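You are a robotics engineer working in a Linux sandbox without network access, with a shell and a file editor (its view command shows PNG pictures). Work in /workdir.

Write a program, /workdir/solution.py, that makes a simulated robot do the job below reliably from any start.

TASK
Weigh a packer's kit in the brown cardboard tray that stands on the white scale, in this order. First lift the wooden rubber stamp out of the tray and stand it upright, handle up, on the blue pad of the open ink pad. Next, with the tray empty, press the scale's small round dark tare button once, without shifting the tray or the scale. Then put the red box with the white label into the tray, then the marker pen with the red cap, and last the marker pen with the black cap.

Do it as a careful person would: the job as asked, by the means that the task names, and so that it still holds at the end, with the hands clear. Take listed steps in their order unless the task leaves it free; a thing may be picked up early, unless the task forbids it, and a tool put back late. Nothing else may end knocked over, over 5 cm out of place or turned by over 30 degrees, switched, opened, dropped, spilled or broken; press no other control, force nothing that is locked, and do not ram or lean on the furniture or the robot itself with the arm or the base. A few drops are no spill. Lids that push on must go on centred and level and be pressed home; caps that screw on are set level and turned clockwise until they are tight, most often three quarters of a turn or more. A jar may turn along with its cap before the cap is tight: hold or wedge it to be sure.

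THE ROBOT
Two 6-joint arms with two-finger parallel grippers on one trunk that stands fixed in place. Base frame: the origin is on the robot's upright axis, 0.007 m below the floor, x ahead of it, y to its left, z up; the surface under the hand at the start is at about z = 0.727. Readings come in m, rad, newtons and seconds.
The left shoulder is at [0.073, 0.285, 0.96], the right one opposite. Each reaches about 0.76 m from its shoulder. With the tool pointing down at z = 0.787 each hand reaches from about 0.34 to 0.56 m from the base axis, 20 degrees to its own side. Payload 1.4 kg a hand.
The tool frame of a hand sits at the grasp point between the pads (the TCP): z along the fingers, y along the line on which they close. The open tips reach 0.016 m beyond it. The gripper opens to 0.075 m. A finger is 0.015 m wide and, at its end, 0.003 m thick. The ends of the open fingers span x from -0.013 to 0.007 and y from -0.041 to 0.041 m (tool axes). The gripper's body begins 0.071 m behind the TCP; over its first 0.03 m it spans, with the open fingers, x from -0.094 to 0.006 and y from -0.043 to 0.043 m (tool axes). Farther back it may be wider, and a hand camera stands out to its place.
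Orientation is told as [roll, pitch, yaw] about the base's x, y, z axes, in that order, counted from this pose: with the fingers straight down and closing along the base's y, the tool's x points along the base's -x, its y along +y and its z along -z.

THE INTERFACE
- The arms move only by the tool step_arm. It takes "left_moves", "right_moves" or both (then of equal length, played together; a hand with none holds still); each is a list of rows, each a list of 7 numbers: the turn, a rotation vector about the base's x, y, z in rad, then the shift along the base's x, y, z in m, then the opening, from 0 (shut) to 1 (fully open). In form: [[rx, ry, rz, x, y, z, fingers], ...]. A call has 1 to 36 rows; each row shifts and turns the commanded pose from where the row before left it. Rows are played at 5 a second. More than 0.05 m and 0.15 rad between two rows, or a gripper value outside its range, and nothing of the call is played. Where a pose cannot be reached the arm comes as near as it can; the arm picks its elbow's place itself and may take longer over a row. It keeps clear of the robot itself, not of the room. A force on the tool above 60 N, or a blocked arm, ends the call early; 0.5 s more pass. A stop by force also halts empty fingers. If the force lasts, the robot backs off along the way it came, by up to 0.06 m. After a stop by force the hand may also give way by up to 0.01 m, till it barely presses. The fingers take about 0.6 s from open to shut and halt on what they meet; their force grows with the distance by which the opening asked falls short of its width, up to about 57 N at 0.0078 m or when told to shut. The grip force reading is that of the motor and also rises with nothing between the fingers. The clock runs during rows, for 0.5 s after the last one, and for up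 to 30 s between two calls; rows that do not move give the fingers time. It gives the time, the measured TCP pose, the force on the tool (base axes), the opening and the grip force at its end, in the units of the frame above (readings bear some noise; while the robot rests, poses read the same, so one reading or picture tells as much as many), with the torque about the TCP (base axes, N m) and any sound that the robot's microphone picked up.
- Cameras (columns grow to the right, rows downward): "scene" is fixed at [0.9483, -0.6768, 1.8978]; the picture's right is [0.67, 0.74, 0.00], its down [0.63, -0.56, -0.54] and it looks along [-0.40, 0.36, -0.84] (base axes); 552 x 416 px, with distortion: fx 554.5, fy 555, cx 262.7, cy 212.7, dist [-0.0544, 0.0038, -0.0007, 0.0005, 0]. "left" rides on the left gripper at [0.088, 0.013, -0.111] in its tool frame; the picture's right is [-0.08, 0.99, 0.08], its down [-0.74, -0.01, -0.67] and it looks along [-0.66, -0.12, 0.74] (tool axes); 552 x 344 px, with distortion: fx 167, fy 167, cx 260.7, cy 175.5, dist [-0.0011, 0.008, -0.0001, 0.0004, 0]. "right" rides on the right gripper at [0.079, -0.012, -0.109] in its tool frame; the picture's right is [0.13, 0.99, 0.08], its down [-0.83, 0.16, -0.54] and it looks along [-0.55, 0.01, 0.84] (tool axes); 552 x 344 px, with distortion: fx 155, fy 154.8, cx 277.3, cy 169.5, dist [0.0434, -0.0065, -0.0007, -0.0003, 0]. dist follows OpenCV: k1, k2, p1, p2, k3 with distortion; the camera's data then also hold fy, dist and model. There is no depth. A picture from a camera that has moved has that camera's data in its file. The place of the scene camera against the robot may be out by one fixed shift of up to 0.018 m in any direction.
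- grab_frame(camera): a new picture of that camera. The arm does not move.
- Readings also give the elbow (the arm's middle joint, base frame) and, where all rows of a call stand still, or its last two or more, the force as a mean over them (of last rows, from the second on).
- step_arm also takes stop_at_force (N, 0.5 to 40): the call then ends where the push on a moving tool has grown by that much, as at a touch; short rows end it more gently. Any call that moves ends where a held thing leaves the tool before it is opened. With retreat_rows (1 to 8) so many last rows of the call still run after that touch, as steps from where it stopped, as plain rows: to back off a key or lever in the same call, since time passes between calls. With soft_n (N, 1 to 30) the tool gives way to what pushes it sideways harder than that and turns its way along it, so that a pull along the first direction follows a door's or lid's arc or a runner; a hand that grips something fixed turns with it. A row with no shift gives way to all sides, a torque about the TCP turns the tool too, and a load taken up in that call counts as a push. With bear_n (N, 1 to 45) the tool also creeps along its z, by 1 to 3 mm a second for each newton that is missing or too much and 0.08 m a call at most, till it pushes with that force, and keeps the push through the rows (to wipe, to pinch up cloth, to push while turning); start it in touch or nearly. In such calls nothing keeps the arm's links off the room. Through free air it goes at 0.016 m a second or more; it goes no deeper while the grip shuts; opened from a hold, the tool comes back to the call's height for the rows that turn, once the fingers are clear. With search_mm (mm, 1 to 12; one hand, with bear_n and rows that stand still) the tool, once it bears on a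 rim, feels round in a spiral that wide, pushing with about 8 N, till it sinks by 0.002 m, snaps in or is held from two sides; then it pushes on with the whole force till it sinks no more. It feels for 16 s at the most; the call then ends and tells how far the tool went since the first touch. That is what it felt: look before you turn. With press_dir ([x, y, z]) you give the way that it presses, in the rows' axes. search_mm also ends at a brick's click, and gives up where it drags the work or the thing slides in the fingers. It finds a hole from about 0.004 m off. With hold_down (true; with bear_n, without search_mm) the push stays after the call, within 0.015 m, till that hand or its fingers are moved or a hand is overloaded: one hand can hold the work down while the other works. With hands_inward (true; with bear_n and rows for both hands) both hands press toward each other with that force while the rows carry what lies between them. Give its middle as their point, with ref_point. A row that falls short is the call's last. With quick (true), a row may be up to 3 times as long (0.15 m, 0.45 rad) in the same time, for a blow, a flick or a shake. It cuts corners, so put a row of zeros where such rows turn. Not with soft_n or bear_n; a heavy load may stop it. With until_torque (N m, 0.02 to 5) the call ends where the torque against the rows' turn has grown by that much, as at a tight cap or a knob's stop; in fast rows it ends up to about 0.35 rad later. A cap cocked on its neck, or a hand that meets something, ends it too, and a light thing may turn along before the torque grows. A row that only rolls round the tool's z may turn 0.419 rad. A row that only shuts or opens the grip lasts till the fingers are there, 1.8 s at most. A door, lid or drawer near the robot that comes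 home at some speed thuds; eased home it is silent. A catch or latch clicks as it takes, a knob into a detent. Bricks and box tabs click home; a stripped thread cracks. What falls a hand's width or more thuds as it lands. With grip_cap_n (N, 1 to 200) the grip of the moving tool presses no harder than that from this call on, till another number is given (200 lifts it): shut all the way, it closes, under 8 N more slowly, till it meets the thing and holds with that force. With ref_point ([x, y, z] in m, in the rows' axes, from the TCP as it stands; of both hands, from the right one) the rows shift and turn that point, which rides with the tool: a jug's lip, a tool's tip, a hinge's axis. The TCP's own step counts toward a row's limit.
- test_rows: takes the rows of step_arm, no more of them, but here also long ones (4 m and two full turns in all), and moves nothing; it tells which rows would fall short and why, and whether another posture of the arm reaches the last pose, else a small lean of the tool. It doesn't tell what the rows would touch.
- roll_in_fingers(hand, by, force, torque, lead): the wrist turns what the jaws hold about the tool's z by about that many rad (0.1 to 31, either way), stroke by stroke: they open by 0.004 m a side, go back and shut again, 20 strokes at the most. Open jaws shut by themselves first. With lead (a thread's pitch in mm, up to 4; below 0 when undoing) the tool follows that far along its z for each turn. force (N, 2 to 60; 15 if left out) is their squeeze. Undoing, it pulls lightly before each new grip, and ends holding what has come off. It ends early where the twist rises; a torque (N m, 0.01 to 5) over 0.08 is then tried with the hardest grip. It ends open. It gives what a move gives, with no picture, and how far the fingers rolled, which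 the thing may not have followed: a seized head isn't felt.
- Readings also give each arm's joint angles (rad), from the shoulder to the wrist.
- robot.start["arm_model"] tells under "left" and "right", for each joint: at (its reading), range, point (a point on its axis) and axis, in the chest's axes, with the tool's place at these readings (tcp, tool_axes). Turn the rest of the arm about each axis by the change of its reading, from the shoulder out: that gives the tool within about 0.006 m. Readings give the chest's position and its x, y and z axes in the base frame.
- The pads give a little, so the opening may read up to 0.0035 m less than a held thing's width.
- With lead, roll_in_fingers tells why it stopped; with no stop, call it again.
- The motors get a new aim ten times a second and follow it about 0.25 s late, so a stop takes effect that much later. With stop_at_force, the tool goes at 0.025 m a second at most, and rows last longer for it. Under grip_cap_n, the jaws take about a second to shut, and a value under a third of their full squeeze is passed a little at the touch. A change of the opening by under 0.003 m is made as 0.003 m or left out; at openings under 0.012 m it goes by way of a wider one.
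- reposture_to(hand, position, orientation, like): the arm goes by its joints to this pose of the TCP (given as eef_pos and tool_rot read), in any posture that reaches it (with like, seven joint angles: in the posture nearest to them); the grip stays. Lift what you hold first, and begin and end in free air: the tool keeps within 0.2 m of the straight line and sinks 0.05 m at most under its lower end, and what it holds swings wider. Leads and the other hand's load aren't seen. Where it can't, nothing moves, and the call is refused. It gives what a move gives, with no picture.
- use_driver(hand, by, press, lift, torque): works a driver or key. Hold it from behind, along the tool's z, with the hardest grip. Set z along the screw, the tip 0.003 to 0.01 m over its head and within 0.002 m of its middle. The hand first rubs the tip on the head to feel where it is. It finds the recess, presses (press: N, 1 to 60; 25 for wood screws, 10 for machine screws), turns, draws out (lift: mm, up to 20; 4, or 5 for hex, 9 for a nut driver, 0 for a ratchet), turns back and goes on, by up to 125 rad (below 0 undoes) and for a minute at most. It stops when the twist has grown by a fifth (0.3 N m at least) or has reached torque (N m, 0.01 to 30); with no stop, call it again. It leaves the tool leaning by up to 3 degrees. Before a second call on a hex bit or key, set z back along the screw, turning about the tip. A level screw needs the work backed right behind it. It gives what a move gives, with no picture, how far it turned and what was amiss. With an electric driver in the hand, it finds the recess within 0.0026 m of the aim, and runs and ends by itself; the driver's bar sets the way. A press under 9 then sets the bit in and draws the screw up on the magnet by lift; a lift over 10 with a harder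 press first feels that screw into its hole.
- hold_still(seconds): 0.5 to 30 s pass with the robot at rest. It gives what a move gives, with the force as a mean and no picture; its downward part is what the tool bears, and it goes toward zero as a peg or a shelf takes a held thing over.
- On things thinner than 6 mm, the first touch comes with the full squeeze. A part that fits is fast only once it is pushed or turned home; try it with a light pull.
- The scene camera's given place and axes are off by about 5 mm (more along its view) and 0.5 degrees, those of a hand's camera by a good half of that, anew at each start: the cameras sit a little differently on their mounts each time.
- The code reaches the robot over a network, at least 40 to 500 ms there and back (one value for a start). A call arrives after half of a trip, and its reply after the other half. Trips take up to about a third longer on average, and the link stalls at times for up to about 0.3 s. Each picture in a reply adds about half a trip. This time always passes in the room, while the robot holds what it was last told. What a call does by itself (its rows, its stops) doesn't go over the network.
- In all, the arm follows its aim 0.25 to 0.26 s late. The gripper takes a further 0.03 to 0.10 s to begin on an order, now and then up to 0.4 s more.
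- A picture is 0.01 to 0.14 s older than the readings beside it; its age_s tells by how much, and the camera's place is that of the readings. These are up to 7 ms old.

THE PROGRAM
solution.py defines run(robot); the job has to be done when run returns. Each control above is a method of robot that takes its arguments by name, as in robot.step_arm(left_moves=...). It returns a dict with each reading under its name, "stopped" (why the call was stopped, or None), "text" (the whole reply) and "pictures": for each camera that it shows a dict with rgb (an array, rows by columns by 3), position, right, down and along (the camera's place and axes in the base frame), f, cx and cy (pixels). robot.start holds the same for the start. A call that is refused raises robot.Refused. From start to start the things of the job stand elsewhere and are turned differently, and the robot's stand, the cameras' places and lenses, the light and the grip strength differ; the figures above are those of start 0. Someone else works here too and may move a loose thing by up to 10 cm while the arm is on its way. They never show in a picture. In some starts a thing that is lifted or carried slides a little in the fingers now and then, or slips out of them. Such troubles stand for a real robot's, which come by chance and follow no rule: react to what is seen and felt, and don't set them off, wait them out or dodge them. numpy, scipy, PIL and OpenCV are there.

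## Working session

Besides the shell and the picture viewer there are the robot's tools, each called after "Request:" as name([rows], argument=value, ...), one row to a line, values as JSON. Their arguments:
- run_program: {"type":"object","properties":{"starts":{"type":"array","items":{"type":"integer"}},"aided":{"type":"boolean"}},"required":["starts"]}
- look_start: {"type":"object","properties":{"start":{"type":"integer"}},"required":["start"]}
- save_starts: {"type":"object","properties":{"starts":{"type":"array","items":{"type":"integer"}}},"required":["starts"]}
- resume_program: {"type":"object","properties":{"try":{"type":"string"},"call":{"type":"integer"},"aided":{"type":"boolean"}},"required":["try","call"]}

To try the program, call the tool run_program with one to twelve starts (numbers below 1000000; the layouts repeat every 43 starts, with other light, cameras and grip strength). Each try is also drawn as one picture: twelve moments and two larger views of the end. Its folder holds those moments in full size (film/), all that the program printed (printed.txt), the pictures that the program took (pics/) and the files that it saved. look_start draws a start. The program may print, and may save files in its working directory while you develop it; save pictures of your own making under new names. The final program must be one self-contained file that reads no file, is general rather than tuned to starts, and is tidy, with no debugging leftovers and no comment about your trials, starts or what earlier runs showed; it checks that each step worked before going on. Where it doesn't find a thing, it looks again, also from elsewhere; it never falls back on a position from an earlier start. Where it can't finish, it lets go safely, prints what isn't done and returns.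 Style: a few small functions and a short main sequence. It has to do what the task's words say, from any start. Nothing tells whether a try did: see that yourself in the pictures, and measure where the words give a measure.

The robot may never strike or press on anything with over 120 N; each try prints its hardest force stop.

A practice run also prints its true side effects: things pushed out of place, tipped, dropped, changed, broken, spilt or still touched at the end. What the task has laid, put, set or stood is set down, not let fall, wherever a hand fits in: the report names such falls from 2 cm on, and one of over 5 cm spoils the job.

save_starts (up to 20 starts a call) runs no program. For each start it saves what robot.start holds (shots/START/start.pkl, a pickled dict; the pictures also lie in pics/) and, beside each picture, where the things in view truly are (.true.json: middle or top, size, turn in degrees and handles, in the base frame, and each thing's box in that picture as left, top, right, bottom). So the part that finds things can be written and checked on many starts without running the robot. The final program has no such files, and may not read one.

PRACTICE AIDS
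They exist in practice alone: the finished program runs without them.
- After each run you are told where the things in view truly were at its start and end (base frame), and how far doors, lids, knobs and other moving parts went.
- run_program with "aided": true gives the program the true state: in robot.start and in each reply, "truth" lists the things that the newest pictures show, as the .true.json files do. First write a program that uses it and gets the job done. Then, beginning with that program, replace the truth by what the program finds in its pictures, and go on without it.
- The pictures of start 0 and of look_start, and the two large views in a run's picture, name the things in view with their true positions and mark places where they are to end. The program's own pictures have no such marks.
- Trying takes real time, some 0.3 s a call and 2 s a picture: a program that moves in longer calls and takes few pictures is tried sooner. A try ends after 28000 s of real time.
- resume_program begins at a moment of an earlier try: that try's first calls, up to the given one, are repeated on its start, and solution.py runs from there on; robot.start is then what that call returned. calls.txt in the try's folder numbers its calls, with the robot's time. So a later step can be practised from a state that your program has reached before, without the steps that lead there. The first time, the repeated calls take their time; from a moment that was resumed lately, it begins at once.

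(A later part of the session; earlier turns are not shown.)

```bash
cd /workdir; ls; wc -l src/*.py; cat dev/build.sh; cat src/a_geometry.py src/b_shapes.py
```

```text
dev
looks
pics
runs
shots
solution.py
src
start0
view
   59 src/a_geometry.py
  125 src/b_shapes.py
  134 src/c_view.py
  111 src/d_find.py
   45 src/e_kin.py
  133 src/f_hand.py
  193 src/g_bench.py
  177 src/h_plan.py
  271 src/i_job.py
 1248 total
#!/bin/bash
cd /workdir; if [ "$1" = final ]; then cat src/*.py > solution.py; else cat src/*.py dev/tail.py > solution.py; fi; python -m pyflakes solution.py 2>/dev/null; python -c "import solution"; rm -rf __pycache__
"""Weigh a packer's kit: stamp onto the ink pad, tare, then box and pens into the tray."""
from contextlib import contextmanager, suppress
from functools import lru_cache
from itertools import product

import cv2
import numpy as np
from scipy.ndimage import gaussian_filter1d
from scipy.spatial import ConvexHull
from scipy.spatial.transform import Rotation

# ---------------------------------------------------------------- poses (4 x 4, metres)

UP = np.array([0.0, 0.0, 1.0])
FINGERS_DOWN = np.diag([-1.0, 1.0, -1.0, 1.0])


def pose_of(position=(0, 0, 0), axes=np.eye(3)):
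    pose = np.eye(4)
    pose[:3, :3], pose[:3, 3] = axes, position
    return pose


def shift(x=0.0, y=0.0, z=0.0):
    return pose_of((x, y, z))


def turn(axes, degrees):
    return pose_of(axes=Rotation.from_euler(axes, degrees, degrees=True).as_matrix())


def inverse(pose):
    return np.linalg.inv(pose)


def carried(pose, points):
    return np.asarray(points) @ pose[:3, :3].T + pose[:3, 3]


def unit(vectors):
    return vectors / (np.linalg.norm(vectors, axis=-1, keepdims=True) + 1e-12)


def twist_between(start, end):
    """Rotation vector and shift, in base axes, that lead from one pose to the other."""
    spin = Rotation.from_matrix(end[:3, :3] @ start[:3, :3].T).as_rotvec()
    return np.concatenate([spin, end[:3, 3] - start[:3, 3]])


def is_near(pose, other, distance, degrees):
    angle, length = np.linalg.norm(twist_between(pose, other).reshape(2, 3), axis=1)
    return length < distance and angle < np.radians(degrees)


def twisted(poses, twist):
    moved = np.array(poses)
    moved[..., :3, :3] = Rotation.from_rotvec(twist[:3]).as_matrix() @ moved[..., :3, :3]
    moved[..., :3, 3] += twist[3:]
    return moved

# ---------------------------------------------------------------- what the things look like

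# Colours as multiples of the table's red, green and blue.
COLOURS = {"table": (1.0, 1.0, 1.0), "white": (1.35, 1.38, 1.26), "dark": (0.35, 0.35, 0.35),
           "red": (1.1, 0.42, 0.43), "blue": (0.35, 0.5, 0.82), "brown": (0.65, 0.5, 0.32),
           "wood": (0.9, 0.7, 0.42), "shaded wood": (0.45, 0.32, 0.19), "inky": (0.26, 0.28, 0.36)}
COLOUR_NAMES = list(COLOURS)
PALETTE = np.array(list(COLOURS.values()))


class Part:
    """A convex piece of one colour, given by its corner points in millimetres."""

    def __init__(self, colour, points, trust=1.0):
        hull = ConvexHull(np.asarray(points, float) / 1000)
        self.colour, self.trust = COLOUR_NAMES.index(colour), trust
        self.points = hull.points[hull.vertices]
        self.planes = np.unique(hull.equations.round(7), axis=0)
        self.facets = hull.points[hull.simplices]


def block(xs, ys, zs):
    return list(product(xs, ys, zs))


def lathe(profile, x=0, y=0, sides=16):
    """Points of an upright round body from its (height, radius) pairs."""
    angles = np.arange(sides) * 2 * np.pi / sides
    return np.array([(x + r * np.cos(a), y + r * np.sin(a), z) for z, r in profile for a in angles])


def pen_parts(colour):
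    """A marker along x: its plug, barrel, cap and the cap's clip."""
    pieces = [(colour, [(-67.5, 8), (-60, 8)], 1.0), ("white", [(-60, 8.5), (18, 8.5)], 0.5),
              (colour, [(18, 9.25), (63, 9.3), (67.3, 7)], 0.7)]
    return [*(Part(shade, lathe(profile)[:, [2, 0, 1]], trust) for shade, profile, trust in pieces),
            Part(colour, block((22, 62), (-10.5, -8), (-3, 0)), 0.15)]


def finger_parts(side):
    """One finger in tool axes, with its gripping face at y = 0."""
    sections = [(12.8, -4.5, -0.6, 2.0), (-13.3, -27, 0.1, 6.4), (-50, -59, 2.5, 21.5), (-68, -90, 2, 26)]
    rings = [block((back, 8), (side * inner, side * outer), (z,)) for z, back, inner, outer in sections]
    return [Part("dark", a + b, trust) for a, b, trust in zip(rings, rings[1:], (1, 1, 0))]


RUBBER = block((-29, 29), (-13, 13), (-39, -36))
MOUNT = block((-30.5, 30.5), (-14.5, 14.5), (-36, -23.1))
NECK = lathe([(-23, 7.5), (10, 9)])
KNOB = [(23 + 16.3 * np.sin(angle), 16.3 * np.cos(angle)) for angle in np.linspace(-1.1, 1.4, 7)]
SHAPES = {
    "scale": [Part("white", np.vstack([lathe([(-6, 20), (0, 20)], x, y, 24)
                                       for x in (-65, 65) for y in (-64, 116)]), 0.4),
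              Part("dark", lathe([(0, 9), (1.5, 9)], -56, 112))],
    "tray": [Part("brown", block(xs, ys, zs)) for xs, ys, zs in [
        ((-75, 75), (-65, 65), (0, 3)),
        ((-75, -72), (-65, 65), (0, 50)), ((72, 75), (-65, 65), (0, 50)),
        ((-75, 75), (-65, -62), (0, 50)), ((-75, 75), (62, 65), (0, 50))]],
    "stamp": [Part("shaded wood", RUBBER, 0), Part("shaded wood", MOUNT, 0.15), Part("shaded wood", NECK, 0.1),
              Part("wood", block((-30.5, 30.5), (-14.5, 14.5), (-23.2, -23)), 0.5), Part("wood", lathe(KNOB), 0.3)],
    "lying stamp": [Part("dark", RUBBER, 0.1), Part("shaded wood", MOUNT, 0.1), Part("wood", NECK, 0.2),
                    Part("wood", block((-30.5, 30.5), (14.4, 14.6), (-36, -23)), 0.5),
                    Part("wood", lathe([(-4, 7.5), *KNOB]), 0.4)],
    "ink pad": [Part("inky", block((-55, 55), (-36, 36), (-14, -0.2)), 0.3),
                Part("inky", block((-55, 55), (36, 108.5), (-14, -7)), 0.3),
                Part("blue", block((-50.3, 50.3), (-31.4, 31.4), (-0.2, 0)))],
    "box": [Part("red", block((-35, 35), (-60, 60), (-17.5, 16.9))),
            Part("white", block((-35, 35), (-60, 14.7), (16.8, 17)))],
    "red pen": pen_parts("red"),
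    "black pen": pen_parts("dark"),
    "finger +": finger_parts(1),
    "finger -": finger_parts(-1),
    "palm": [Part("dark", block((-94, 8), (-50, 50), (-150, -60)), 0)],
    "trunk": [Part("dark", block((-100, 160), (-440, 440), (-400, -75)), 0)],
    "table": [Part("table", block((-2000, 2000), (-2000, 2000), (-500, 0)), 0)],
}

TO_CARRY = ("stamp", "box", "red pen", "black pen")


def looks(name, pose):
    """A thing's parts as they show: the light falls on other faces of the stamp once it has toppled."""
    return SHAPES["lying stamp" if name == "stamp" and pose[2, 2] < 0.6 else name]


def without(things, name):
    return {other: pose for other, pose in things.items() if other != name}


@lru_cache
def skin(name):
    """Points spread over a thing's edges and faces."""
    facets = np.vstack([part.facets for part in SHAPES[name]])
    points = np.linspace(facets, np.roll(facets, 1, 1), 30).reshape(-1, 3)
    return points[np.unique((points / 0.006).round(), axis=0, return_index=True)[1]]


def core(name, pose):
    """Some hundred points well inside a thing's outline."""
    return carried(pose, 0.6 * skin(name)[::len(skin(name)) // 150 + 1])


def hand_skin(gap):
    """Points along the edges of the fingers, the gripper's body and the hand camera, in tool axes."""
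    wide = max(500 * gap + 28, 50)
    corners = [[(x, y * wide, -62) for x, y in ((10, -1), (10, 1), (-110, 1), (-110, -1), (10, -1), (-110, 1))],
               [(60, -40, -110), (104, -40, -86), (104, 40, -86), (60, 40, -110)],
               [(104, -40, -86), (108, -40, -125), (108, 40, -125), (104, 40, -86)]]
    for side, share in product((1, -1), np.linspace(0, 1, 4)):
        corners.append([(8 - share * broad, side * (500 * gap + thick), z)
                        for z, broad, thick in ((16, 15, 3.5), (-13, 43, 8), (-50, 76, 23), (-62, 103, 27))])
    return np.vstack([np.linspace(a, b, int(np.linalg.norm(np.subtract(a, b)) / 4) + 2)
                      for line in corners for a, b in zip(line, line[1:])]) / 1000


def clearance(points, things):
    """The least distance from the points to the things, up to 5 cm; below zero where they overlap."""
    least = 0.05
    for name, pose in things.items():
        local = carried(inverse(pose), points)
        for part in SHAPES[name]:
            near = local[np.maximum(part.points.min(0) - local, local - part.points.max(0)).max(1) < least]
            least = (near @ part.planes[:, :3].T + part.planes[:, 3]).max(1).min(initial=least)
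    return least
```

```bash
cd /workdir; cat src/c_view.py src/d_find.py
```

```text
# ---------------------------------------------------------------- seeing


def first_hits(eye, directions, things):
    """Distance and colour of the nearest of the things along each ray."""
    depth, colour = np.full(len(directions), np.inf), np.zeros(len(directions), int)
    for name, pose in things.items():
        origin, local = carried(inverse(pose), eye), directions @ pose[:3, :3]
        for part in looks(name, pose):
            middle = part.points.mean(0)
            radius = np.linalg.norm(part.points - middle, axis=1).max()
            near = np.flatnonzero(local @ (middle - origin) >=
                                  np.sqrt(max(np.sum((middle - origin) ** 2) - radius ** 2, 0)))
            slope = local[near] @ part.planes[:, :3].T + 1e-12
            reach = -(part.planes[:, :3] @ origin + part.planes[:, 3]) / slope
            enter = np.where(slope < 0, reach, 0).max(1)
            hit = (enter < np.where(slope > 0, reach, np.inf).min(1)) & (enter < depth[near])
            depth[near[hit]], colour[near[hit]] = enter[hit], part.colour
    return depth, colour


class View:
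    """A picture with its lens; its pose is the camera's, and is improved by fitting."""

    def __init__(self, picture):
        axes = np.column_stack([picture["right"], picture["down"], picture["along"]])
        self.pose = pose_of(picture["position"], Rotation.from_matrix(axes).as_matrix())
        self.focal = np.array([picture["f"], picture.get("fy", picture["f"])])
        self.centre = np.array([picture["cx"], picture["cy"]])
        k1, k2, p1, p2, k3 = picture.get("dist", np.zeros(5))
        self.radial, self.tangential = np.poly1d([k3, k2, k1, 1]), np.array([p2, p1])
        radii = np.linspace(0, 2.3, 100)
        self.widest = radii[np.argmax(radii * self.radial(radii ** 2))]  # beyond it the lens model folds back
        self.image = np.asarray(picture["rgb"], np.float32)

    @property
    def eye(self):
        return self.pose[:3, 3]

    def project(self, points):
        local = carried(inverse(self.pose), points)
        flat = local[..., :2] / np.maximum(local[..., 2:], 1e-4)
        square = np.minimum(np.sum(flat ** 2, -1, keepdims=True), self.widest ** 2)
        scale = self.radial(square) + np.clip(2 * flat @ self.tangential, -0.1, 0.1)[..., None]
        return (flat * scale + self.tangential * square) * self.focal + self.centre

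    def shows(self, pixels):
        return ((pixels > 2) & (pixels < np.array(self.image.shape[1::-1]) - 3)).all(-1)

    def colours(self, pixels):
        return cv2.remap(self.image, pixels.astype(np.float32), None, cv2.INTER_LINEAR,
                         borderMode=cv2.BORDER_REPLICATE)

    def balance(self, middle, things):
        """Scale the colours so that the bare table round a point reads (1, 1, 1)."""
        points = level_grid(middle, 0.3, 0.01).reshape(-1, 3)
        pixels = self.project(points)
        bare = self.shows(pixels) & np.isinf(first_hits(self.eye, unit(points - self.eye), things)[0])
        samples = self.colours(pixels[None, bare])[0] if bare.sum() > 50 else self.image.reshape(-1, 3)
        light = samples.sum(1)
        self.image = self.image / np.median(samples[light >= 0.55 * np.percentile(light, 80)], axis=0)


def level_grid(middle, reach, cell):
    steps = np.arange(-round(reach / cell), round(reach / cell) + 1) * cell
    x, y = np.meshgrid(steps, steps)
    return middle + np.dstack([x, y, 0 * x])


def part_outline(view, corners):
    """Points spread along a convex part's silhouette, with the outward direction at each."""
    local = carried(inverse(view.pose), corners)
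    flat = (local[:, :2] / np.maximum(local[:, 2:], 0.005) * view.focal).astype(np.float32)
    ring = cv2.convexHull(flat, returnPoints=False)[:, 0]
    ring = np.append(ring, ring[0])
    travelled = np.append(0, np.cumsum(np.linalg.norm(np.diff(flat[ring], axis=0), axis=1).clip(0, 300)))
    marks = np.arange(1, travelled[-1], 2.5)
    edge = np.searchsorted(travelled, marks) - 1
    start, along = corners[ring[edge]], np.diff(corners[ring], axis=0)[edge]
    points = start + along * ((marks - travelled[edge]) / np.diff(travelled)[edge])[:, None]
    outward = unit(np.cross(along, points - view.eye))
    return points, outward * np.sign(np.sum(outward * (points - corners.mean(0)), 1))[:, None]


def visible_edges(view, name, things):
    """A thing's unhidden colour borders: points, outward directions, inner and outer colours, trust."""
    parts = looks(name, things[name])
    outlines = [part_outline(view, carried(things[name], part.points)) for part in parts]
    points, outward = (np.vstack(column) for column in zip(*outlines))
    trust = np.repeat([part.trust for part in parts], [len(p) for p, _ in outlines])
    distance = np.linalg.norm(points - view.eye, axis=1)
    pixel = outward * distance[:, None] / view.focal[0]
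    probes = np.vstack([points + step * pixel for step in (-2, -0.3, 0.3, 2)])
    depth, colour = (a.reshape(4, -1) for a in first_hits(view.eye, unit(probes - view.eye), things))
    keep = ((colour[0] == colour[1]) & (colour[1] != colour[2]) & (colour[2] == colour[3])
            & (depth[2] > distance - 0.004) & (trust > 0) & view.shows(view.project(points)))
    return points[keep], outward[keep], PALETTE[colour[1, keep]], PALETTE[colour[2, keep]], trust[keep]


def hue(colours):
    """How much redder than green, and how much greener than blue, balanced colours are."""
    tint = -np.diff(np.log(colours + 0.02), axis=-1)
    return tint / np.maximum(np.linalg.norm(tint, axis=-1, keepdims=True) / 0.7, 1)


def edge_misses(view, name, things, reach):
    """How many pixels outward each border is really seen, and pixels per metre of its motion."""
    points, outward, inner, outer, trust = visible_edges(view, name, things)
    if not len(points):
        return points, outward, trust, trust
    pixels = view.project(points)
    along = unit(view.project(points + 1e-4 * unit(np.cross(outward, points - view.eye))) - pixels)
    moved = (view.project(points + 1e-4 * outward) - pixels) / 1e-4
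    across = moved - along * np.sum(moved * along, 1, keepdims=True)
    steps = np.arange(-reach - 3, reach + 3.1, 0.5)
    profile = view.colours(pixels[:, None] + steps[:, None] * unit(across)[:, None])
    contrast = inner - outer
    key = contrast - 0.85 * contrast.mean(1, keepdims=True)  # shade changes brightness, not hue
    level = np.einsum("nsc,nc->ns", profile, key / np.sum(key * contrast, 1, keepdims=True))
    fall = -gaussian_filter1d(level, 1.5, order=1, mode="nearest")
    wrong_hue = sum(np.sum((np.roll(hue(profile), side, 1) - hue(colour)[:, None]) ** 2, -1)
                    for side, colour in ((4, inner), (-4, outer)))
    likely = np.minimum(1.5 * np.exp(-wrong_hue / 0.15), 1)
    rows = np.arange(len(points))
    best = np.argmax((np.tanh(fall / 0.2) * likely * np.exp(-0.5 * (steps / reach) ** 2))[:, 4:-4], 1) + 4
    for _ in range(2):
        best += np.argmax([fall[rows, best + k] for k in (-1, 0, 1)], 0) - 1
    before, peak, after = (fall[rows, best + k] for k in (-1, 0, 1))
    miss = steps[best] + np.clip(0.25 * (after - before) / (2 * peak - before - after + 1e-9), -0.5, 0.5)
    light = np.clip(profile[rows, best].sum(1) / (inner + outer).sum(1) * 2.5, 0.4, 1)
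    sharp = np.clip(peak / (0.06 * light) - 0.2, 0, 1) * (peak >= np.maximum(before, after))
    weight = trust * likely[rows, best] * sharp
    return points, outward * np.linalg.norm(across, axis=1, keepdims=True), miss, weight

def displaced(things, groups, twists):
    """The things after each group has moved by its twist, and each group's motion."""
    moved, motions = dict(things), []
    for (names, frame, _), twist in zip(groups, twists.reshape(-1, 6)):
        motions.append(frame @ twisted(np.eye(4), twist) @ inverse(frame))
        moved.update({name: motions[-1] @ moved[name] for name in names})
    return moved, motions


def fit(view, things, groups, reaches, start=()):
    """Move groups of things until their borders match the picture, searching so many pixels wide in each round.

    Each group is (names, frame, spread): how far, in degrees and millimetres along the frame's
    axes, it may plausibly have moved. The last groups begin with the motions in start.
    """
    stiffness = np.ravel([np.multiply(spread, [np.pi / 180] * 3 + [1e-3] * 3) for *_, spread in groups]) ** -2
    start = [np.eye(4)] * (len(groups) - len(start)) + list(start)
    twists = np.ravel([twist_between(np.eye(4), inverse(frame) @ motion @ frame)
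                       for (_, frame, _), motion in zip(groups, start)])
    members = [name for name in things if any(name in names for names, *_ in groups)]
    for reach in reaches:
        moved, rows = displaced(things, groups, twists)[0], []
        for name in members:
            points, gain, miss, weight = edge_misses(view, name, moved, reach)
            slopes = [np.hstack([np.cross(points - frame[:3, 3], gain) @ frame[:3, :3], gain @ frame[:3, :3]])
                      * (name in names) for names, frame, _ in groups]
            rows.append((np.hstack(slopes), miss, weight))
        slope, miss, weight = (np.concatenate(column) for column in zip(*rows))
        step = np.zeros(len(twists))
        for _ in range(5):
            weighted = slope.T * weight / (1 + (4 * (miss - slope @ step) / reach) ** 2)
            step = np.linalg.solve(weighted @ slope + np.diag(stiffness), weighted @ miss - stiffness * twists)
        twists += step
    return displaced(things, groups, twists)


def ramp(value, zero, one):
    return np.clip((value - zero) / (one - zero), 0, 1)


def presence(view, name, things):
    """From 0 to 1: whether a thing should make a difference to the picture, and its colours show there."""
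    points = core(name, things[name])
    points = points[view.shows(view.project(points))]
    if not len(points):
        return 0.0
    (depth, colour), (other_depth, other_colour) = (
        first_hits(view.eye, unit(points - view.eye), group) for group in ({name: things[name]}, without(things, name)))
    colour *= (depth < other_depth) & (colour != other_colour)
    hues = hue(view.colours(view.project(points)[None])[0])
    wrong = np.sum((hues - hue(PALETTE[colour])) ** 2, 1)
    worst = max((np.percentile(wrong[colour == index], 15)  # glare may bleach most of a part
                 for index in range(1, len(PALETTE)) if np.sum(colour == index) > 8), default=0)
    return ramp(np.mean(colour > 0), 0.1, 0.35) * ramp(worst, 0.3, 0.12)


def agreement(view, name, things):
    """The share of a thing's borders that the picture bears out; low if it is mostly hidden."""
    shown, whole = (visible_edges(view, name, group)[-1] for group in (things, {name: things[name]}))
    _, _, miss, weight = edge_misses(view, name, things, 3)
    share = np.sum(weight * (abs(miss) < 1.3)) / max(shown.sum(), 0.45 * whole.sum(), 1)
    return share * len(shown) / (len(shown) + 4) * (presence(view, name, things) if name in TO_CARRY else 1)


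def likeness(colours):
    """For each named colour, a map from 0 to 1 of how much the balanced pixels look like it."""
    (warm, yellow), light = np.moveaxis(hue(colours), -1, 0), np.log(colours.mean(-1) + 0.02)
    neutral = ramp(np.maximum(abs(warm), abs(yellow - 0.05)), 0.3, 0.15)
    brown = ramp(warm, 0.08, 0.16) * ramp(warm, 0.65, 0.5) * ramp(yellow, 0.15, 0.27)
    near_brown = cv2.GaussianBlur(brown, None, 6)
    above_brown = light - cv2.GaussianBlur(light * brown, None, 6) / (near_brown + 1e-3)
    bright = np.maximum(ramp(light + 2 * yellow, -0.1, 0.4), ramp(near_brown, 0.1, 0.2) * ramp(above_brown, 0.2, 0.6))
    dark = neutral * (1 - bright) * ramp(light, -0.25, -0.65)
    return {"white": neutral * bright, "dark": dark, "inky": dark,
            "red": ramp(warm, 0.35, 0.6) * ramp(yellow, 0.5, 0.3),
            "blue": ramp(yellow, -0.15, -0.3) * ramp(warm, 0, -0.15),
            "brown": brown,
            "wood": brown * ramp(above_brown, -0.1, 0.2),
            "shaded wood": brown * ramp(above_brown, 0.2, -0.1)}


def search(view, name, start, others, reach, turns, cell=0.0025):
    """Slide and turn a thing level about a starting pose; gives the best match's score and pose."""
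    middle = start[:3, 3]
    corners = carried(start, np.vstack([part.points for part in SHAPES[name]])) - view.eye
    shadow = corners * ((middle - view.eye)[2] / np.minimum(corners[:, 2:], -0.01)) + view.eye
    size = min(np.linalg.norm(shadow - middle, axis=1).max() + 0.02, 0.2)
    ground, patch = level_grid(middle, reach + size, cell), level_grid(middle, size, cell)
    pixels, rays = view.project(ground), (ground - view.eye).reshape(-1, 3)
    unhidden = first_hits(view.eye, unit(rays), others)[0] * unit(rays)[:, 2] < corners[:, 2].max() + 0.002
    seen = view.shows(pixels) & unhidden.reshape(ground.shape[:2])
    evidence = {colour: np.float32((like - 0.4) * seen) for colour, like in likeness(view.colours(pixels)).items()}
    rays, best = unit(patch - view.eye).reshape(-1, 3), (-1.0, start)
    for angle in turns:
        pose = twisted(start, np.array([0, 0, np.radians(angle), 0, 0, 0]))
        drawing = first_hits(view.eye, rays, {name: pose})[1].reshape(patch.shape[:2])
        scores, weights = [], []
        for colour in np.unique(drawing[drawing > 0]):
            inside = np.float32(drawing == colour)
            rim = cv2.dilate(inside, np.ones((7, 7))) - inside
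            kernel = inside / inside.sum() - rim / max(rim.sum(), 1)
            scores.append(cv2.matchTemplate(evidence[COLOUR_NAMES[colour]], kernel, cv2.TM_CCORR))
            weights.append(inside.sum() ** 0.25)
        if scores:
            score = np.average(scores, axis=0, weights=weights)
            _, top, _, cells = cv2.minMaxLoc(score)
            if top > best[0]:
                best = top, shift(*(np.array(cells) - (len(score) - 1) / 2) * cell) @ pose
    return best
```

```bash
cd /workdir; cat src/e_kin.py src/f_hand.py src/g_bench.py
```

```text
# ---------------------------------------------------------------- the arm's geometry


class Linkage:
    """One arm: a swivel, three pitch joints in an upright plane, a side joint and a roll."""

    def __init__(self, model, chest):
        points, at = np.array(model["point"]) + chest, model["at"]
        tool = pose_of(np.array(model["tcp"]) + chest, np.array(model["tool_axes"]).T)
        self.origin = np.append(points[0, :2], points[1, 2])
        self.shoulder = np.linalg.norm(points[1] - self.origin)
        wrist = points[6] + tool[:3, 2] * ((points[5] - points[6]) @ tool[:3, 2])
        self.wrist = carried(inverse(tool), wrist)
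        links = np.diff([points[1], points[3], points[4], wrist], axis=0)
        self.lengths = np.linalg.norm(links, axis=1)
        self.crook = at[3] - np.arccos(unit(links[0]) @ unit(links[1]))
        self.limits = np.delete(model["range"], 2, axis=0)  # the third joint is rigid

    def posture(self, tools):
        """For each tool pose: its four attitude angles, the room (rad) to the joints' ends, and the joints."""
        across, fingers = tools[..., :3, 1], tools[..., :3, 2]
        wrist = tools[..., :3, 3] + tools[..., :3, :3] @ self.wrist - self.origin
        outward = unit(wrist * [1, 1, 0])
        normal = np.cross(UP, outward)
        swivel = np.arctan2(outward[..., 1], outward[..., 0])
        pitch = np.arctan2(np.sum(fingers * outward, -1), -fingers[..., 2])
        side = np.arcsin(np.sum(fingers * normal, -1).clip(-1, 1))
        roll = np.arctan2(-np.sum(tools[..., :3, 0] * normal, -1), np.sum(across * normal, -1))
        upper, fore, last = self.lengths
        far = np.sum(wrist * outward, -1) - self.shoulder - last * np.sin(pitch)
        high = wrist[..., 2] + last * np.cos(pitch)
        stretch = (far ** 2 + high ** 2 - upper ** 2 - fore ** 2) / (2 * upper * fore)
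        bend = np.arccos(stretch.clip(-1, 1))
        lean = np.arctan2(far, high) - np.arctan2(fore * np.sin(bend), upper + fore * np.cos(bend))
        elbow = bend + self.crook
        joints = np.stack([swivel, lean, elbow, np.pi - pitch - lean - elbow, np.pi / 2 + side, roll], -1)
        room = np.minimum(joints - self.limits[:, 0], self.limits[:, 1] - joints).min(-1)
        room = np.min([room, 1.5 * (0.995 - stretch), 1.9 - abs(swivel), 1.3 - abs(side), 3 * (far - 0.1)], axis=0)
        return np.stack([swivel, pitch, side, roll], -1), room, joints


def attitude(swivel, pitch, side, roll):
    return turn("ZYX", (swivel, -pitch, side)) @ turn("z", roll) @ FINGERS_DOWN



# ---------------------------------------------------------------- moving a hand

FULL_GAP = 0.075
PLAY = np.radians([0.17, 0.65, 0.25, 0.12, 0.2, 0.17])  # how far each joint trails its command
LEANS = np.array([turn("xy", lean) for lean in sorted(product(range(-14, 15, 2), repeat=2), key=np.linalg.norm)])
TOUCH = 7.0  # newtons upward that the joints' friction does not explain


class Trouble(Exception):
    """A step did not go as it should."""


class Unseen(Trouble):
    """A thing does not show where it was expected."""

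    def __init__(self, name):
        super().__init__(f"the hand's camera does not show the {name}")
        self.name = name


class Hand:
    """One hand. Its true pose is the motors' reading plus an error that its camera measures."""

    def __init__(self, robot, side):
        self.robot, self.side = robot, side
        self.arm = Linkage(robot.start["arm_model"][side], robot.start["chest position"])
        self.error, self.wound, self.opening = np.zeros(6), np.zeros(6), 1.0
        self.load = {}  # what it holds, with its pose in tool axes
        self.held_gap, self.heard = 0.0, ""
        self.read(robot.start)
        self.mount = self.given_mount = inverse(self.motors) @ View(robot.start["pictures"][side]).pose

    def read(self, reply):
        position, angles, self.gap, self.force = (
            reply[f"{self.side}_{key}"] for key in ("eef_pos", "tool_rot", "finger_gap", "force"))
        self.motors = shift(*position) @ turn("xyz", np.degrees(angles)) @ FINGERS_DOWN
        self.heard += str(reply.get("heard") or "")

    @property
    def pose(self):
        return twisted(self.motors, self.error)

    def posture(self, tools):
        return self.arm.posture(twisted(tools, -self.error))

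    def within_reach(self, pose):
        """The pose, leant about the TCP as little as the arm's reach demands."""
        leant = LEANS @ pose
        leant[:, :3, 3] = pose[:3, 3]
        return leant[np.argmax(np.minimum(self.posture(leant)[1], 0.04))]

    def path(self, start, end):
        """Poses along a straight line, turning the way that keeps the wrist within its range."""
        ends = np.array([start, end])
        ends = np.hstack([ends[:, :3, 3], np.degrees(self.arm.posture(ends)[0])])
        span = abs(ends[1] - ends[0])
        count = int(max(np.linalg.norm(span[:3]) / 0.02, span[3:].sum() / 6)) + 2
        return [self.within_reach(shift(*point[:3]) @ attitude(*point[3:])) for point in np.linspace(*ends, count)]

    def parts(self):
        """All that rides with the hand, in base axes."""
        local = {"finger +": shift(y=self.gap / 2), "finger -": shift(y=-self.gap / 2), "palm": np.eye(4), **self.load}
        return {name: self.pose @ pose for name, pose in local.items()}

    def take_up_play(self, motors, twist):
        """Lengthen a step by what friction swallows in the joints that it reverses."""
        joints = self.arm.posture(np.array([motors, *(twisted(motors, 1e-4 * nudge) for nudge in np.eye(6))]))[2]
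        gearing = (joints[1:] - joints[0]).T / 1e-4
        change = gearing @ twist
        extra = np.clip(np.sign(change) * PLAY - self.wound, -2 * abs(change), 2 * abs(change))
        self.wound = np.clip(self.wound + change + extra, -PLAY, PLAY)
        return twist + np.linalg.pinv(gearing, 1e-3) @ extra

    def play(self, twists, **options):
        """Play small steps and come to rest."""
        rows, motors = [], self.motors
        for twist in np.array([*twists, np.zeros(6)]):
            row = self.take_up_play(motors, twist)
            row /= max(np.linalg.norm(row[:3]) / 0.149, np.linalg.norm(row[3:]) / 0.049, 1)
            rows.append([*row.tolist(), self.opening])
            motors = twisted(motors, twist)
        for first in range(0, len(rows), 36):
            reply = self.robot.step_arm(**{f"{self.side}_moves": rows[first:first + 36]}, **options)
            self.read(reply)
            if reply["stopped"] or self.load and self.gap < self.held_gap - 0.006:
                raise Trouble(reply["stopped"] or "the load is slipping out of the fingers")
            if any("out of reach" in key for key in reply):
                break

    def follow(self, poses):
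        self.play([twist_between(a, b) for a, b in zip([self.pose, *poses], poses)])

    def step(self, twist, **options):
        count = int(max(np.linalg.norm(twist[:3]) / 0.07, np.linalg.norm(twist[3:]) / 0.01)) + 1
        self.play([np.divide(twist, count)] * count, **options)

    def creep(self, goal, tolerance=0.0015, leeway=0.0015):
        """Close in on a pose, within a tolerance sideways and a leeway in height; end at a touch below."""
        for _ in range(9):
            miss = twist_between(self.pose, self.within_reach(goal))
            arrived = np.linalg.norm(miss[:5] * (0.06, 0.06, 0.06, 1, 1)) < tolerance and abs(miss[5]) < leeway
            if arrived or miss[5] < 0 and self.force[2] > TOUCH:
                break
            miss[5] = max(miss[5], min(0.6 * miss[5], -4 * leeway))
            self.step(miss)

    def touch_down(self, steps=7):
        """Lower the hand in small steps until it stops following, as it does once it rests on something."""
        aim = self.motors[2, 3]
        for _ in range(steps):
            if self.motors[2, 3] > aim + 0.0035 or self.force[2] > TOUCH:
                break
            self.step((0, 0, 0, 0, 0, -0.0025))
            aim -= 0.0025

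    def set_fingers(self, gap, sink=0.0, **options):
        self.opening = min(gap / FULL_GAP, 1.0)
        self.play([(0, 0, 0, 0, 0, -sink / 4)] * 4, **options)
        self.wait_for_fingers()

    def wait_for_fingers(self):
        for _ in range(10):
            gap = self.gap
            self.read(self.robot.hold_still(seconds=0.5))
            if abs(self.gap - gap) < 0.0005:
                break

    def still_holds(self):
        self.wait_for_fingers()
        self.held_gap = self.gap
        return bool(self.load) and self.gap > 0.008


# ---------------------------------------------------------------- keeping track of the things

# How far a fit may move things: degrees about x, y, z and millimetres along them.
CAMERA = (3, 3, 4, 12, 12, 12)
SCENE = (0.5, 0.5, 4, 12, 12, 12)
LENS = (0.17, 0.17, 0.17, 2.5, 2.5, 2.5)
STILL = (0.01, 0.01, 2, 3, 3, 0.01)
SLID = (0.01, 0.01, 10, 20, 20, 0.01)
LOOSE = (10, 10, 10, 20, 20, 15)
GRIPPED = (3, 15, 3, 10, 1.5, 10)

# The poses in which a thing can rest on a level surface, the usual one first.
RESTS = {"tray": [shift(z=0.018)], "scale": [shift(z=0.018)], "ink pad": [shift(z=0.014)],
         "box": [shift(z=0.0175), shift(z=0.0175) @ turn("y", 180),
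                 shift(z=0.035) @ turn("y", 90), shift(z=0.035) @ turn("y", -90)],
         "red pen": [shift(z=0.009)], "black pen": [shift(z=0.009)],
         "stamp": [shift(z=0.039), shift(z=0.015) @ turn("x", 88), shift(z=0.023) @ turn("y", 106)]}
TRAY_FLOOR = 0.004
SEEN, CLEARLY_SEEN = 0.45, 0.8  # share of a thing's borders that must show for it to count as seen


def level_frame(pose):
    return shift(*pose[:3, 3])


def firm(things):
    """The things that do not roll aside."""
    return {name: pose for name, pose in things.items() if "pen" not in name}


def has_room(name, pose, things):
    return name not in TO_CARRY or clearance(core(name, shift(z=0.004) @ pose), without(firm(things), name)) > 0


def locate(view, name, start, others, reach):
    rough = search(view, name, start, others, reach, range(0, 360, 15), 0.004)[1]
    return search(view, name, rough, others, 0.02, range(0, 360, 10))[1]


def surface_under(spot, things, table):
    """The point on which a thing would come to lie at a spot."""
    sky = np.append(spot[:2], table + 1)
    rays = unit(level_grid(-UP, 0.005, 0.005).reshape(-1, 3))
    return sky - UP * min(np.median(first_hits(sky, rays, firm(things))[0]), 1)


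def settled(name, pose, things, table):
    """The pose in which a thing comes to rest if it is let go, and does not tumble."""
    rest = max(RESTS[name], key=lambda rest: rest[2, :3] @ pose[2, :3])
    (a, b), (c, d) = (pose @ inverse(rest))[:2, :2]
    return shift(*surface_under(pose[:3, 3], things, table)) @ turn("z", np.degrees(np.arctan2(c - b, a + d))) @ rest


def comb(view, name, things, others, table):
    """Search patch by patch round a thing's last place, on whatever surface is there; gives the best poses."""
    spots = [surface_under(spot, without(things, name), table)
             for spot in level_grid(things[name][:3, 3], 0.06, 0.03).reshape(-1, 3)]
    found = [search(view, name, shift(*spot) @ rest, others, 0.018, range(0, 360, 12), 0.003)
             for spot, rest in product(spots, RESTS[name])]
    return [pose for _, pose in sorted(found, key=lambda match: -match[0]) if has_room(name, pose, things)][:8]


def rolled_apart(things, name):
    """Where the pens lie after the black one was let go on the red one: side by side, either way round."""
    red, black = things.get("red pen"), things.get("black pen")
    if name != "black pen" or np.linalg.norm((black - red)[:2, 3]) > 0.03:
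        return []
    aside = 0.0095 * np.cross(UP, black[:3, 0])
    return [{name: shift(*offset) @ black, "red pen": pose_of(black[:3, 3] - offset, red[:3, :3])}
            for offset in (aside, -aside)]


def refit_load(view, hand, name, things):
    """Where a held thing is, allowing that it may have slid or swung in the fingers."""
    believed, score = hand.parts()[name], agreement(view, name, things)
    choices = [(SEEN, believed), (score, things[name])]
    for swing, slide in product(range(-80, 81, 20), (0, -0.012, 0.012)) if score < 0.6 else ():
        guess = hand.pose @ turn("y", swing) @ shift(slide, 0, 0.003) @ hand.load[name]
        moved = fit(view, {**things, name: guess}, [([name], hand.pose, GRIPPED)], (16, 10, 6, 4, 3, 2))[0]
        if clearance(carried(hand.pose, hand_skin(0)), {name: moved[name]}) < -0.002:  # still between the fingers
            choices.append((agreement(view, name, moved) - 0.1, moved[name]))
    return max(choices, key=lambda choice: choice[0])[1]


class Bench:
    """The robot's hands and what it believes about the things in front of it."""

    def __init__(self, robot):
        self.robot = robot
        self.hands = [Hand(robot, side) for side in ("left", "right")]
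        self.active = self.hands[0]
        self.table = 0.72  # only fixes the scale of the first picture; the hands measure their height over it
        self.known_top = None  # the borders of that part of the table which is known to be there
        self.things, self.handled = {}, set()
        self.tried_grasps, self.last_release = [], np.eye(4)

    def obstacles(self, hand, name=None):
        return {**without(self.things, name), "table": shift(z=self.table - 0.005),
                "trunk": shift(*(self.robot.start["chest position"] + hand.error[3:]))}

    def view(self, hand=None):
        camera = hand.side if hand else "scene"
        view = View(self.robot.grab_frame(camera=camera)["pictures"][camera])
        if hand:
            hand.motors = view.pose @ inverse(hand.given_mount)
            view.pose = hand.pose @ hand.mount
        middle = view.eye + view.pose[:3, 2] * (self.table - view.eye[2]) / min(view.pose[2, 2], -0.7)
        if self.things:
            middle[:2] = np.mean([pose[:2, 3] for pose in self.things.values()], 0)
        view.balance(np.array([*middle[:2], self.table]), {**self.things, **(hand.parts() if hand else {})})
        return view, middle

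    def survey(self):
        """Find all things afresh with the scene camera; gives the names of those in doubt."""
        self.things = things = {}
        view, middle = self.view()
        for name in ("tray", "ink pad", "box", "red pen", "black pen"):
            things[name] = locate(view, name, shift(0.45, middle[1], self.table) @ RESTS[name][0], things, 0.6)
            things = fit(view, things, [([name], level_frame(things[name]), SLID)], (4, 3, 2))[0]
        tray = things["tray"]
        things = max((fit(view, {**things, "scale": tray @ turn("z", yaw)}, [(["scale"], tray, SLID)], (4, 3, 2))[0]
                      for yaw in (0, 180)), key=lambda guess: agreement(view, "scale", guess))
        along_view = pose_of(tray[:3, 3], Rotation.align_vectors([unit(tray[:3, 3] - view.eye)], [UP])[0].as_matrix())
        groups = [([name], level_frame(pose), SLID) for name, pose in things.items()]
        things, motions = fit(view, things, groups + [(list(things), along_view, (0.01,) * 5 + (50,))], (3, 2, 2))
        self.table += motions[-1][2, 3]
        self.known_top = ConvexHull([pose[:2, 3] for pose in things.values()]).equations
        self.things = {**things, "stamp": things["tray"] @ shift(z=TRAY_FLOOR) @ RESTS["stamp"][0]}
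        return [name for name in things if agreement(view, name, self.things) < 0.5]

    def match(self, view, hand, name, guess, offset):
        """Fit the camera to a picture and then each thing a little, from a guess at both.

        Gives the fit's merit, each thing's agreement, the things as the camera would have them,
        and the motion of the whole room that stands for the camera's error.
        """
        things = {**self.things, **guess}
        everything = {**things, **(hand.parts() if hand else {})}
        groups = [([held], hand.pose, GRIPPED) for held in hand.load] if hand else []
        groups += [(list(things), level_frame(hand.pose if hand else things["tray"]), CAMERA if hand else SCENE)]
        rough = fit(view, everything, groups, (20, 12, 8) if hand else (8,), [offset])[1]
        raised = carried(shift(z=0.006) @ things[name], skin(name))
        leaning = name in self.handled and clearance(raised, without(things, name)) < 0.005
        spreads = {**dict.fromkeys(things, STILL), name: LOOSE if leaning and hand else SLID}
        groups = [([other], level_frame(things[other]), spread) for other, spread in spreads.items()] + groups
        moved, (*_, motion) = fit(view, everything, groups, (10, 6, 4, 3, 2, 2) if hand else (5, 3, 2, 2), rough)
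        scores = {other: agreement(view, other, moved) for other in moved}
        scores["tray"] += 0.4 * max(scores["scale"] - scores["tray"], 0)  # the scale vouches for its tray
        scores[name] *= has_room(name, moved[name], {other: moved[other] for other in things})
        scores[name] *= 1 if is_near(moved[name], motion @ self.things[name], 0.025, 25) else 0.8
        merit = sum(np.square(list(scores.values()))) + scores[name] - np.sum((motion[:2, 2] / 0.2) ** 2)
        return merit, {**scores, **dict.fromkeys(guess, scores[name])}, moved, motion

    def adopt_best(self, view, hand, name, guesses, offsets):
        """Try guesses until one fits well, and take over what the best shows; gives the thing's agreement."""
        results = []
        for guess, offset in product(guesses, offsets):
            results.append(self.match(view, hand, name, guess, offset))
            if results[-1][1][name] > CLEARLY_SEEN:
                break
        _, scores, moved, motion = max(results, key=lambda result: result[0])
        seen = {other: inverse(motion) @ moved[other] for other in self.things if scores[other] > SEEN}
        if hand:
            hand.load = {held: inverse(hand.pose) @ refit_load(view, hand, held, moved) for held in hand.load}
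            if hand.gap > FULL_GAP - 0.002:
                lens = fit(view, moved, [(list(hand.parts()), view.pose, LENS)], (8, 5, 3, 2, 2))[1][0]
                hand.mount = inverse(lens @ hand.pose) @ view.pose
        if seen:
            self.things.update(seen)
            view.pose = inverse(motion) @ view.pose
        if hand:
            hand.error = twist_between(hand.motors, view.pose @ inverse(hand.mount))
        return scores[name]

    def look(self, hand, name, reach=0.13):
        """Update the things from a new picture (no hand: the scene's); True if it shows the named one."""
        view, was = self.view(hand)[0], self.things[name]
        offsets = [shift(x, y) for x, y in ((0, 0), (0.018, 0), (-0.018, 0), (0, 0.018), (0, -0.018))]
        score = self.adopt_best(view, hand, name, [{}, *rolled_apart(self.things, name)], offsets)
        others = {**without(self.things, name), **(hand.parts() if hand else {})}
        if score < (SEEN if name in ("tray", "scale") else CLEARLY_SEEN):
            rests = RESTS[name] if name in self.handled else RESTS[name][:1]
            found = [locate(view, name, shift(*was[:2, 3], self.table) @ rest, others, reach) for rest in rests]
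            if score < SEEN and name in TO_CARRY:
                found += comb(view, name, self.things, others, self.table)
            score = self.adopt_best(view, hand, name, [{}, *({name: pose} for pose in found)], offsets[:1])
        return score > SEEN

    def see(self, hand, name):
        if not self.look(hand, name):
            raise Unseen(name)
```

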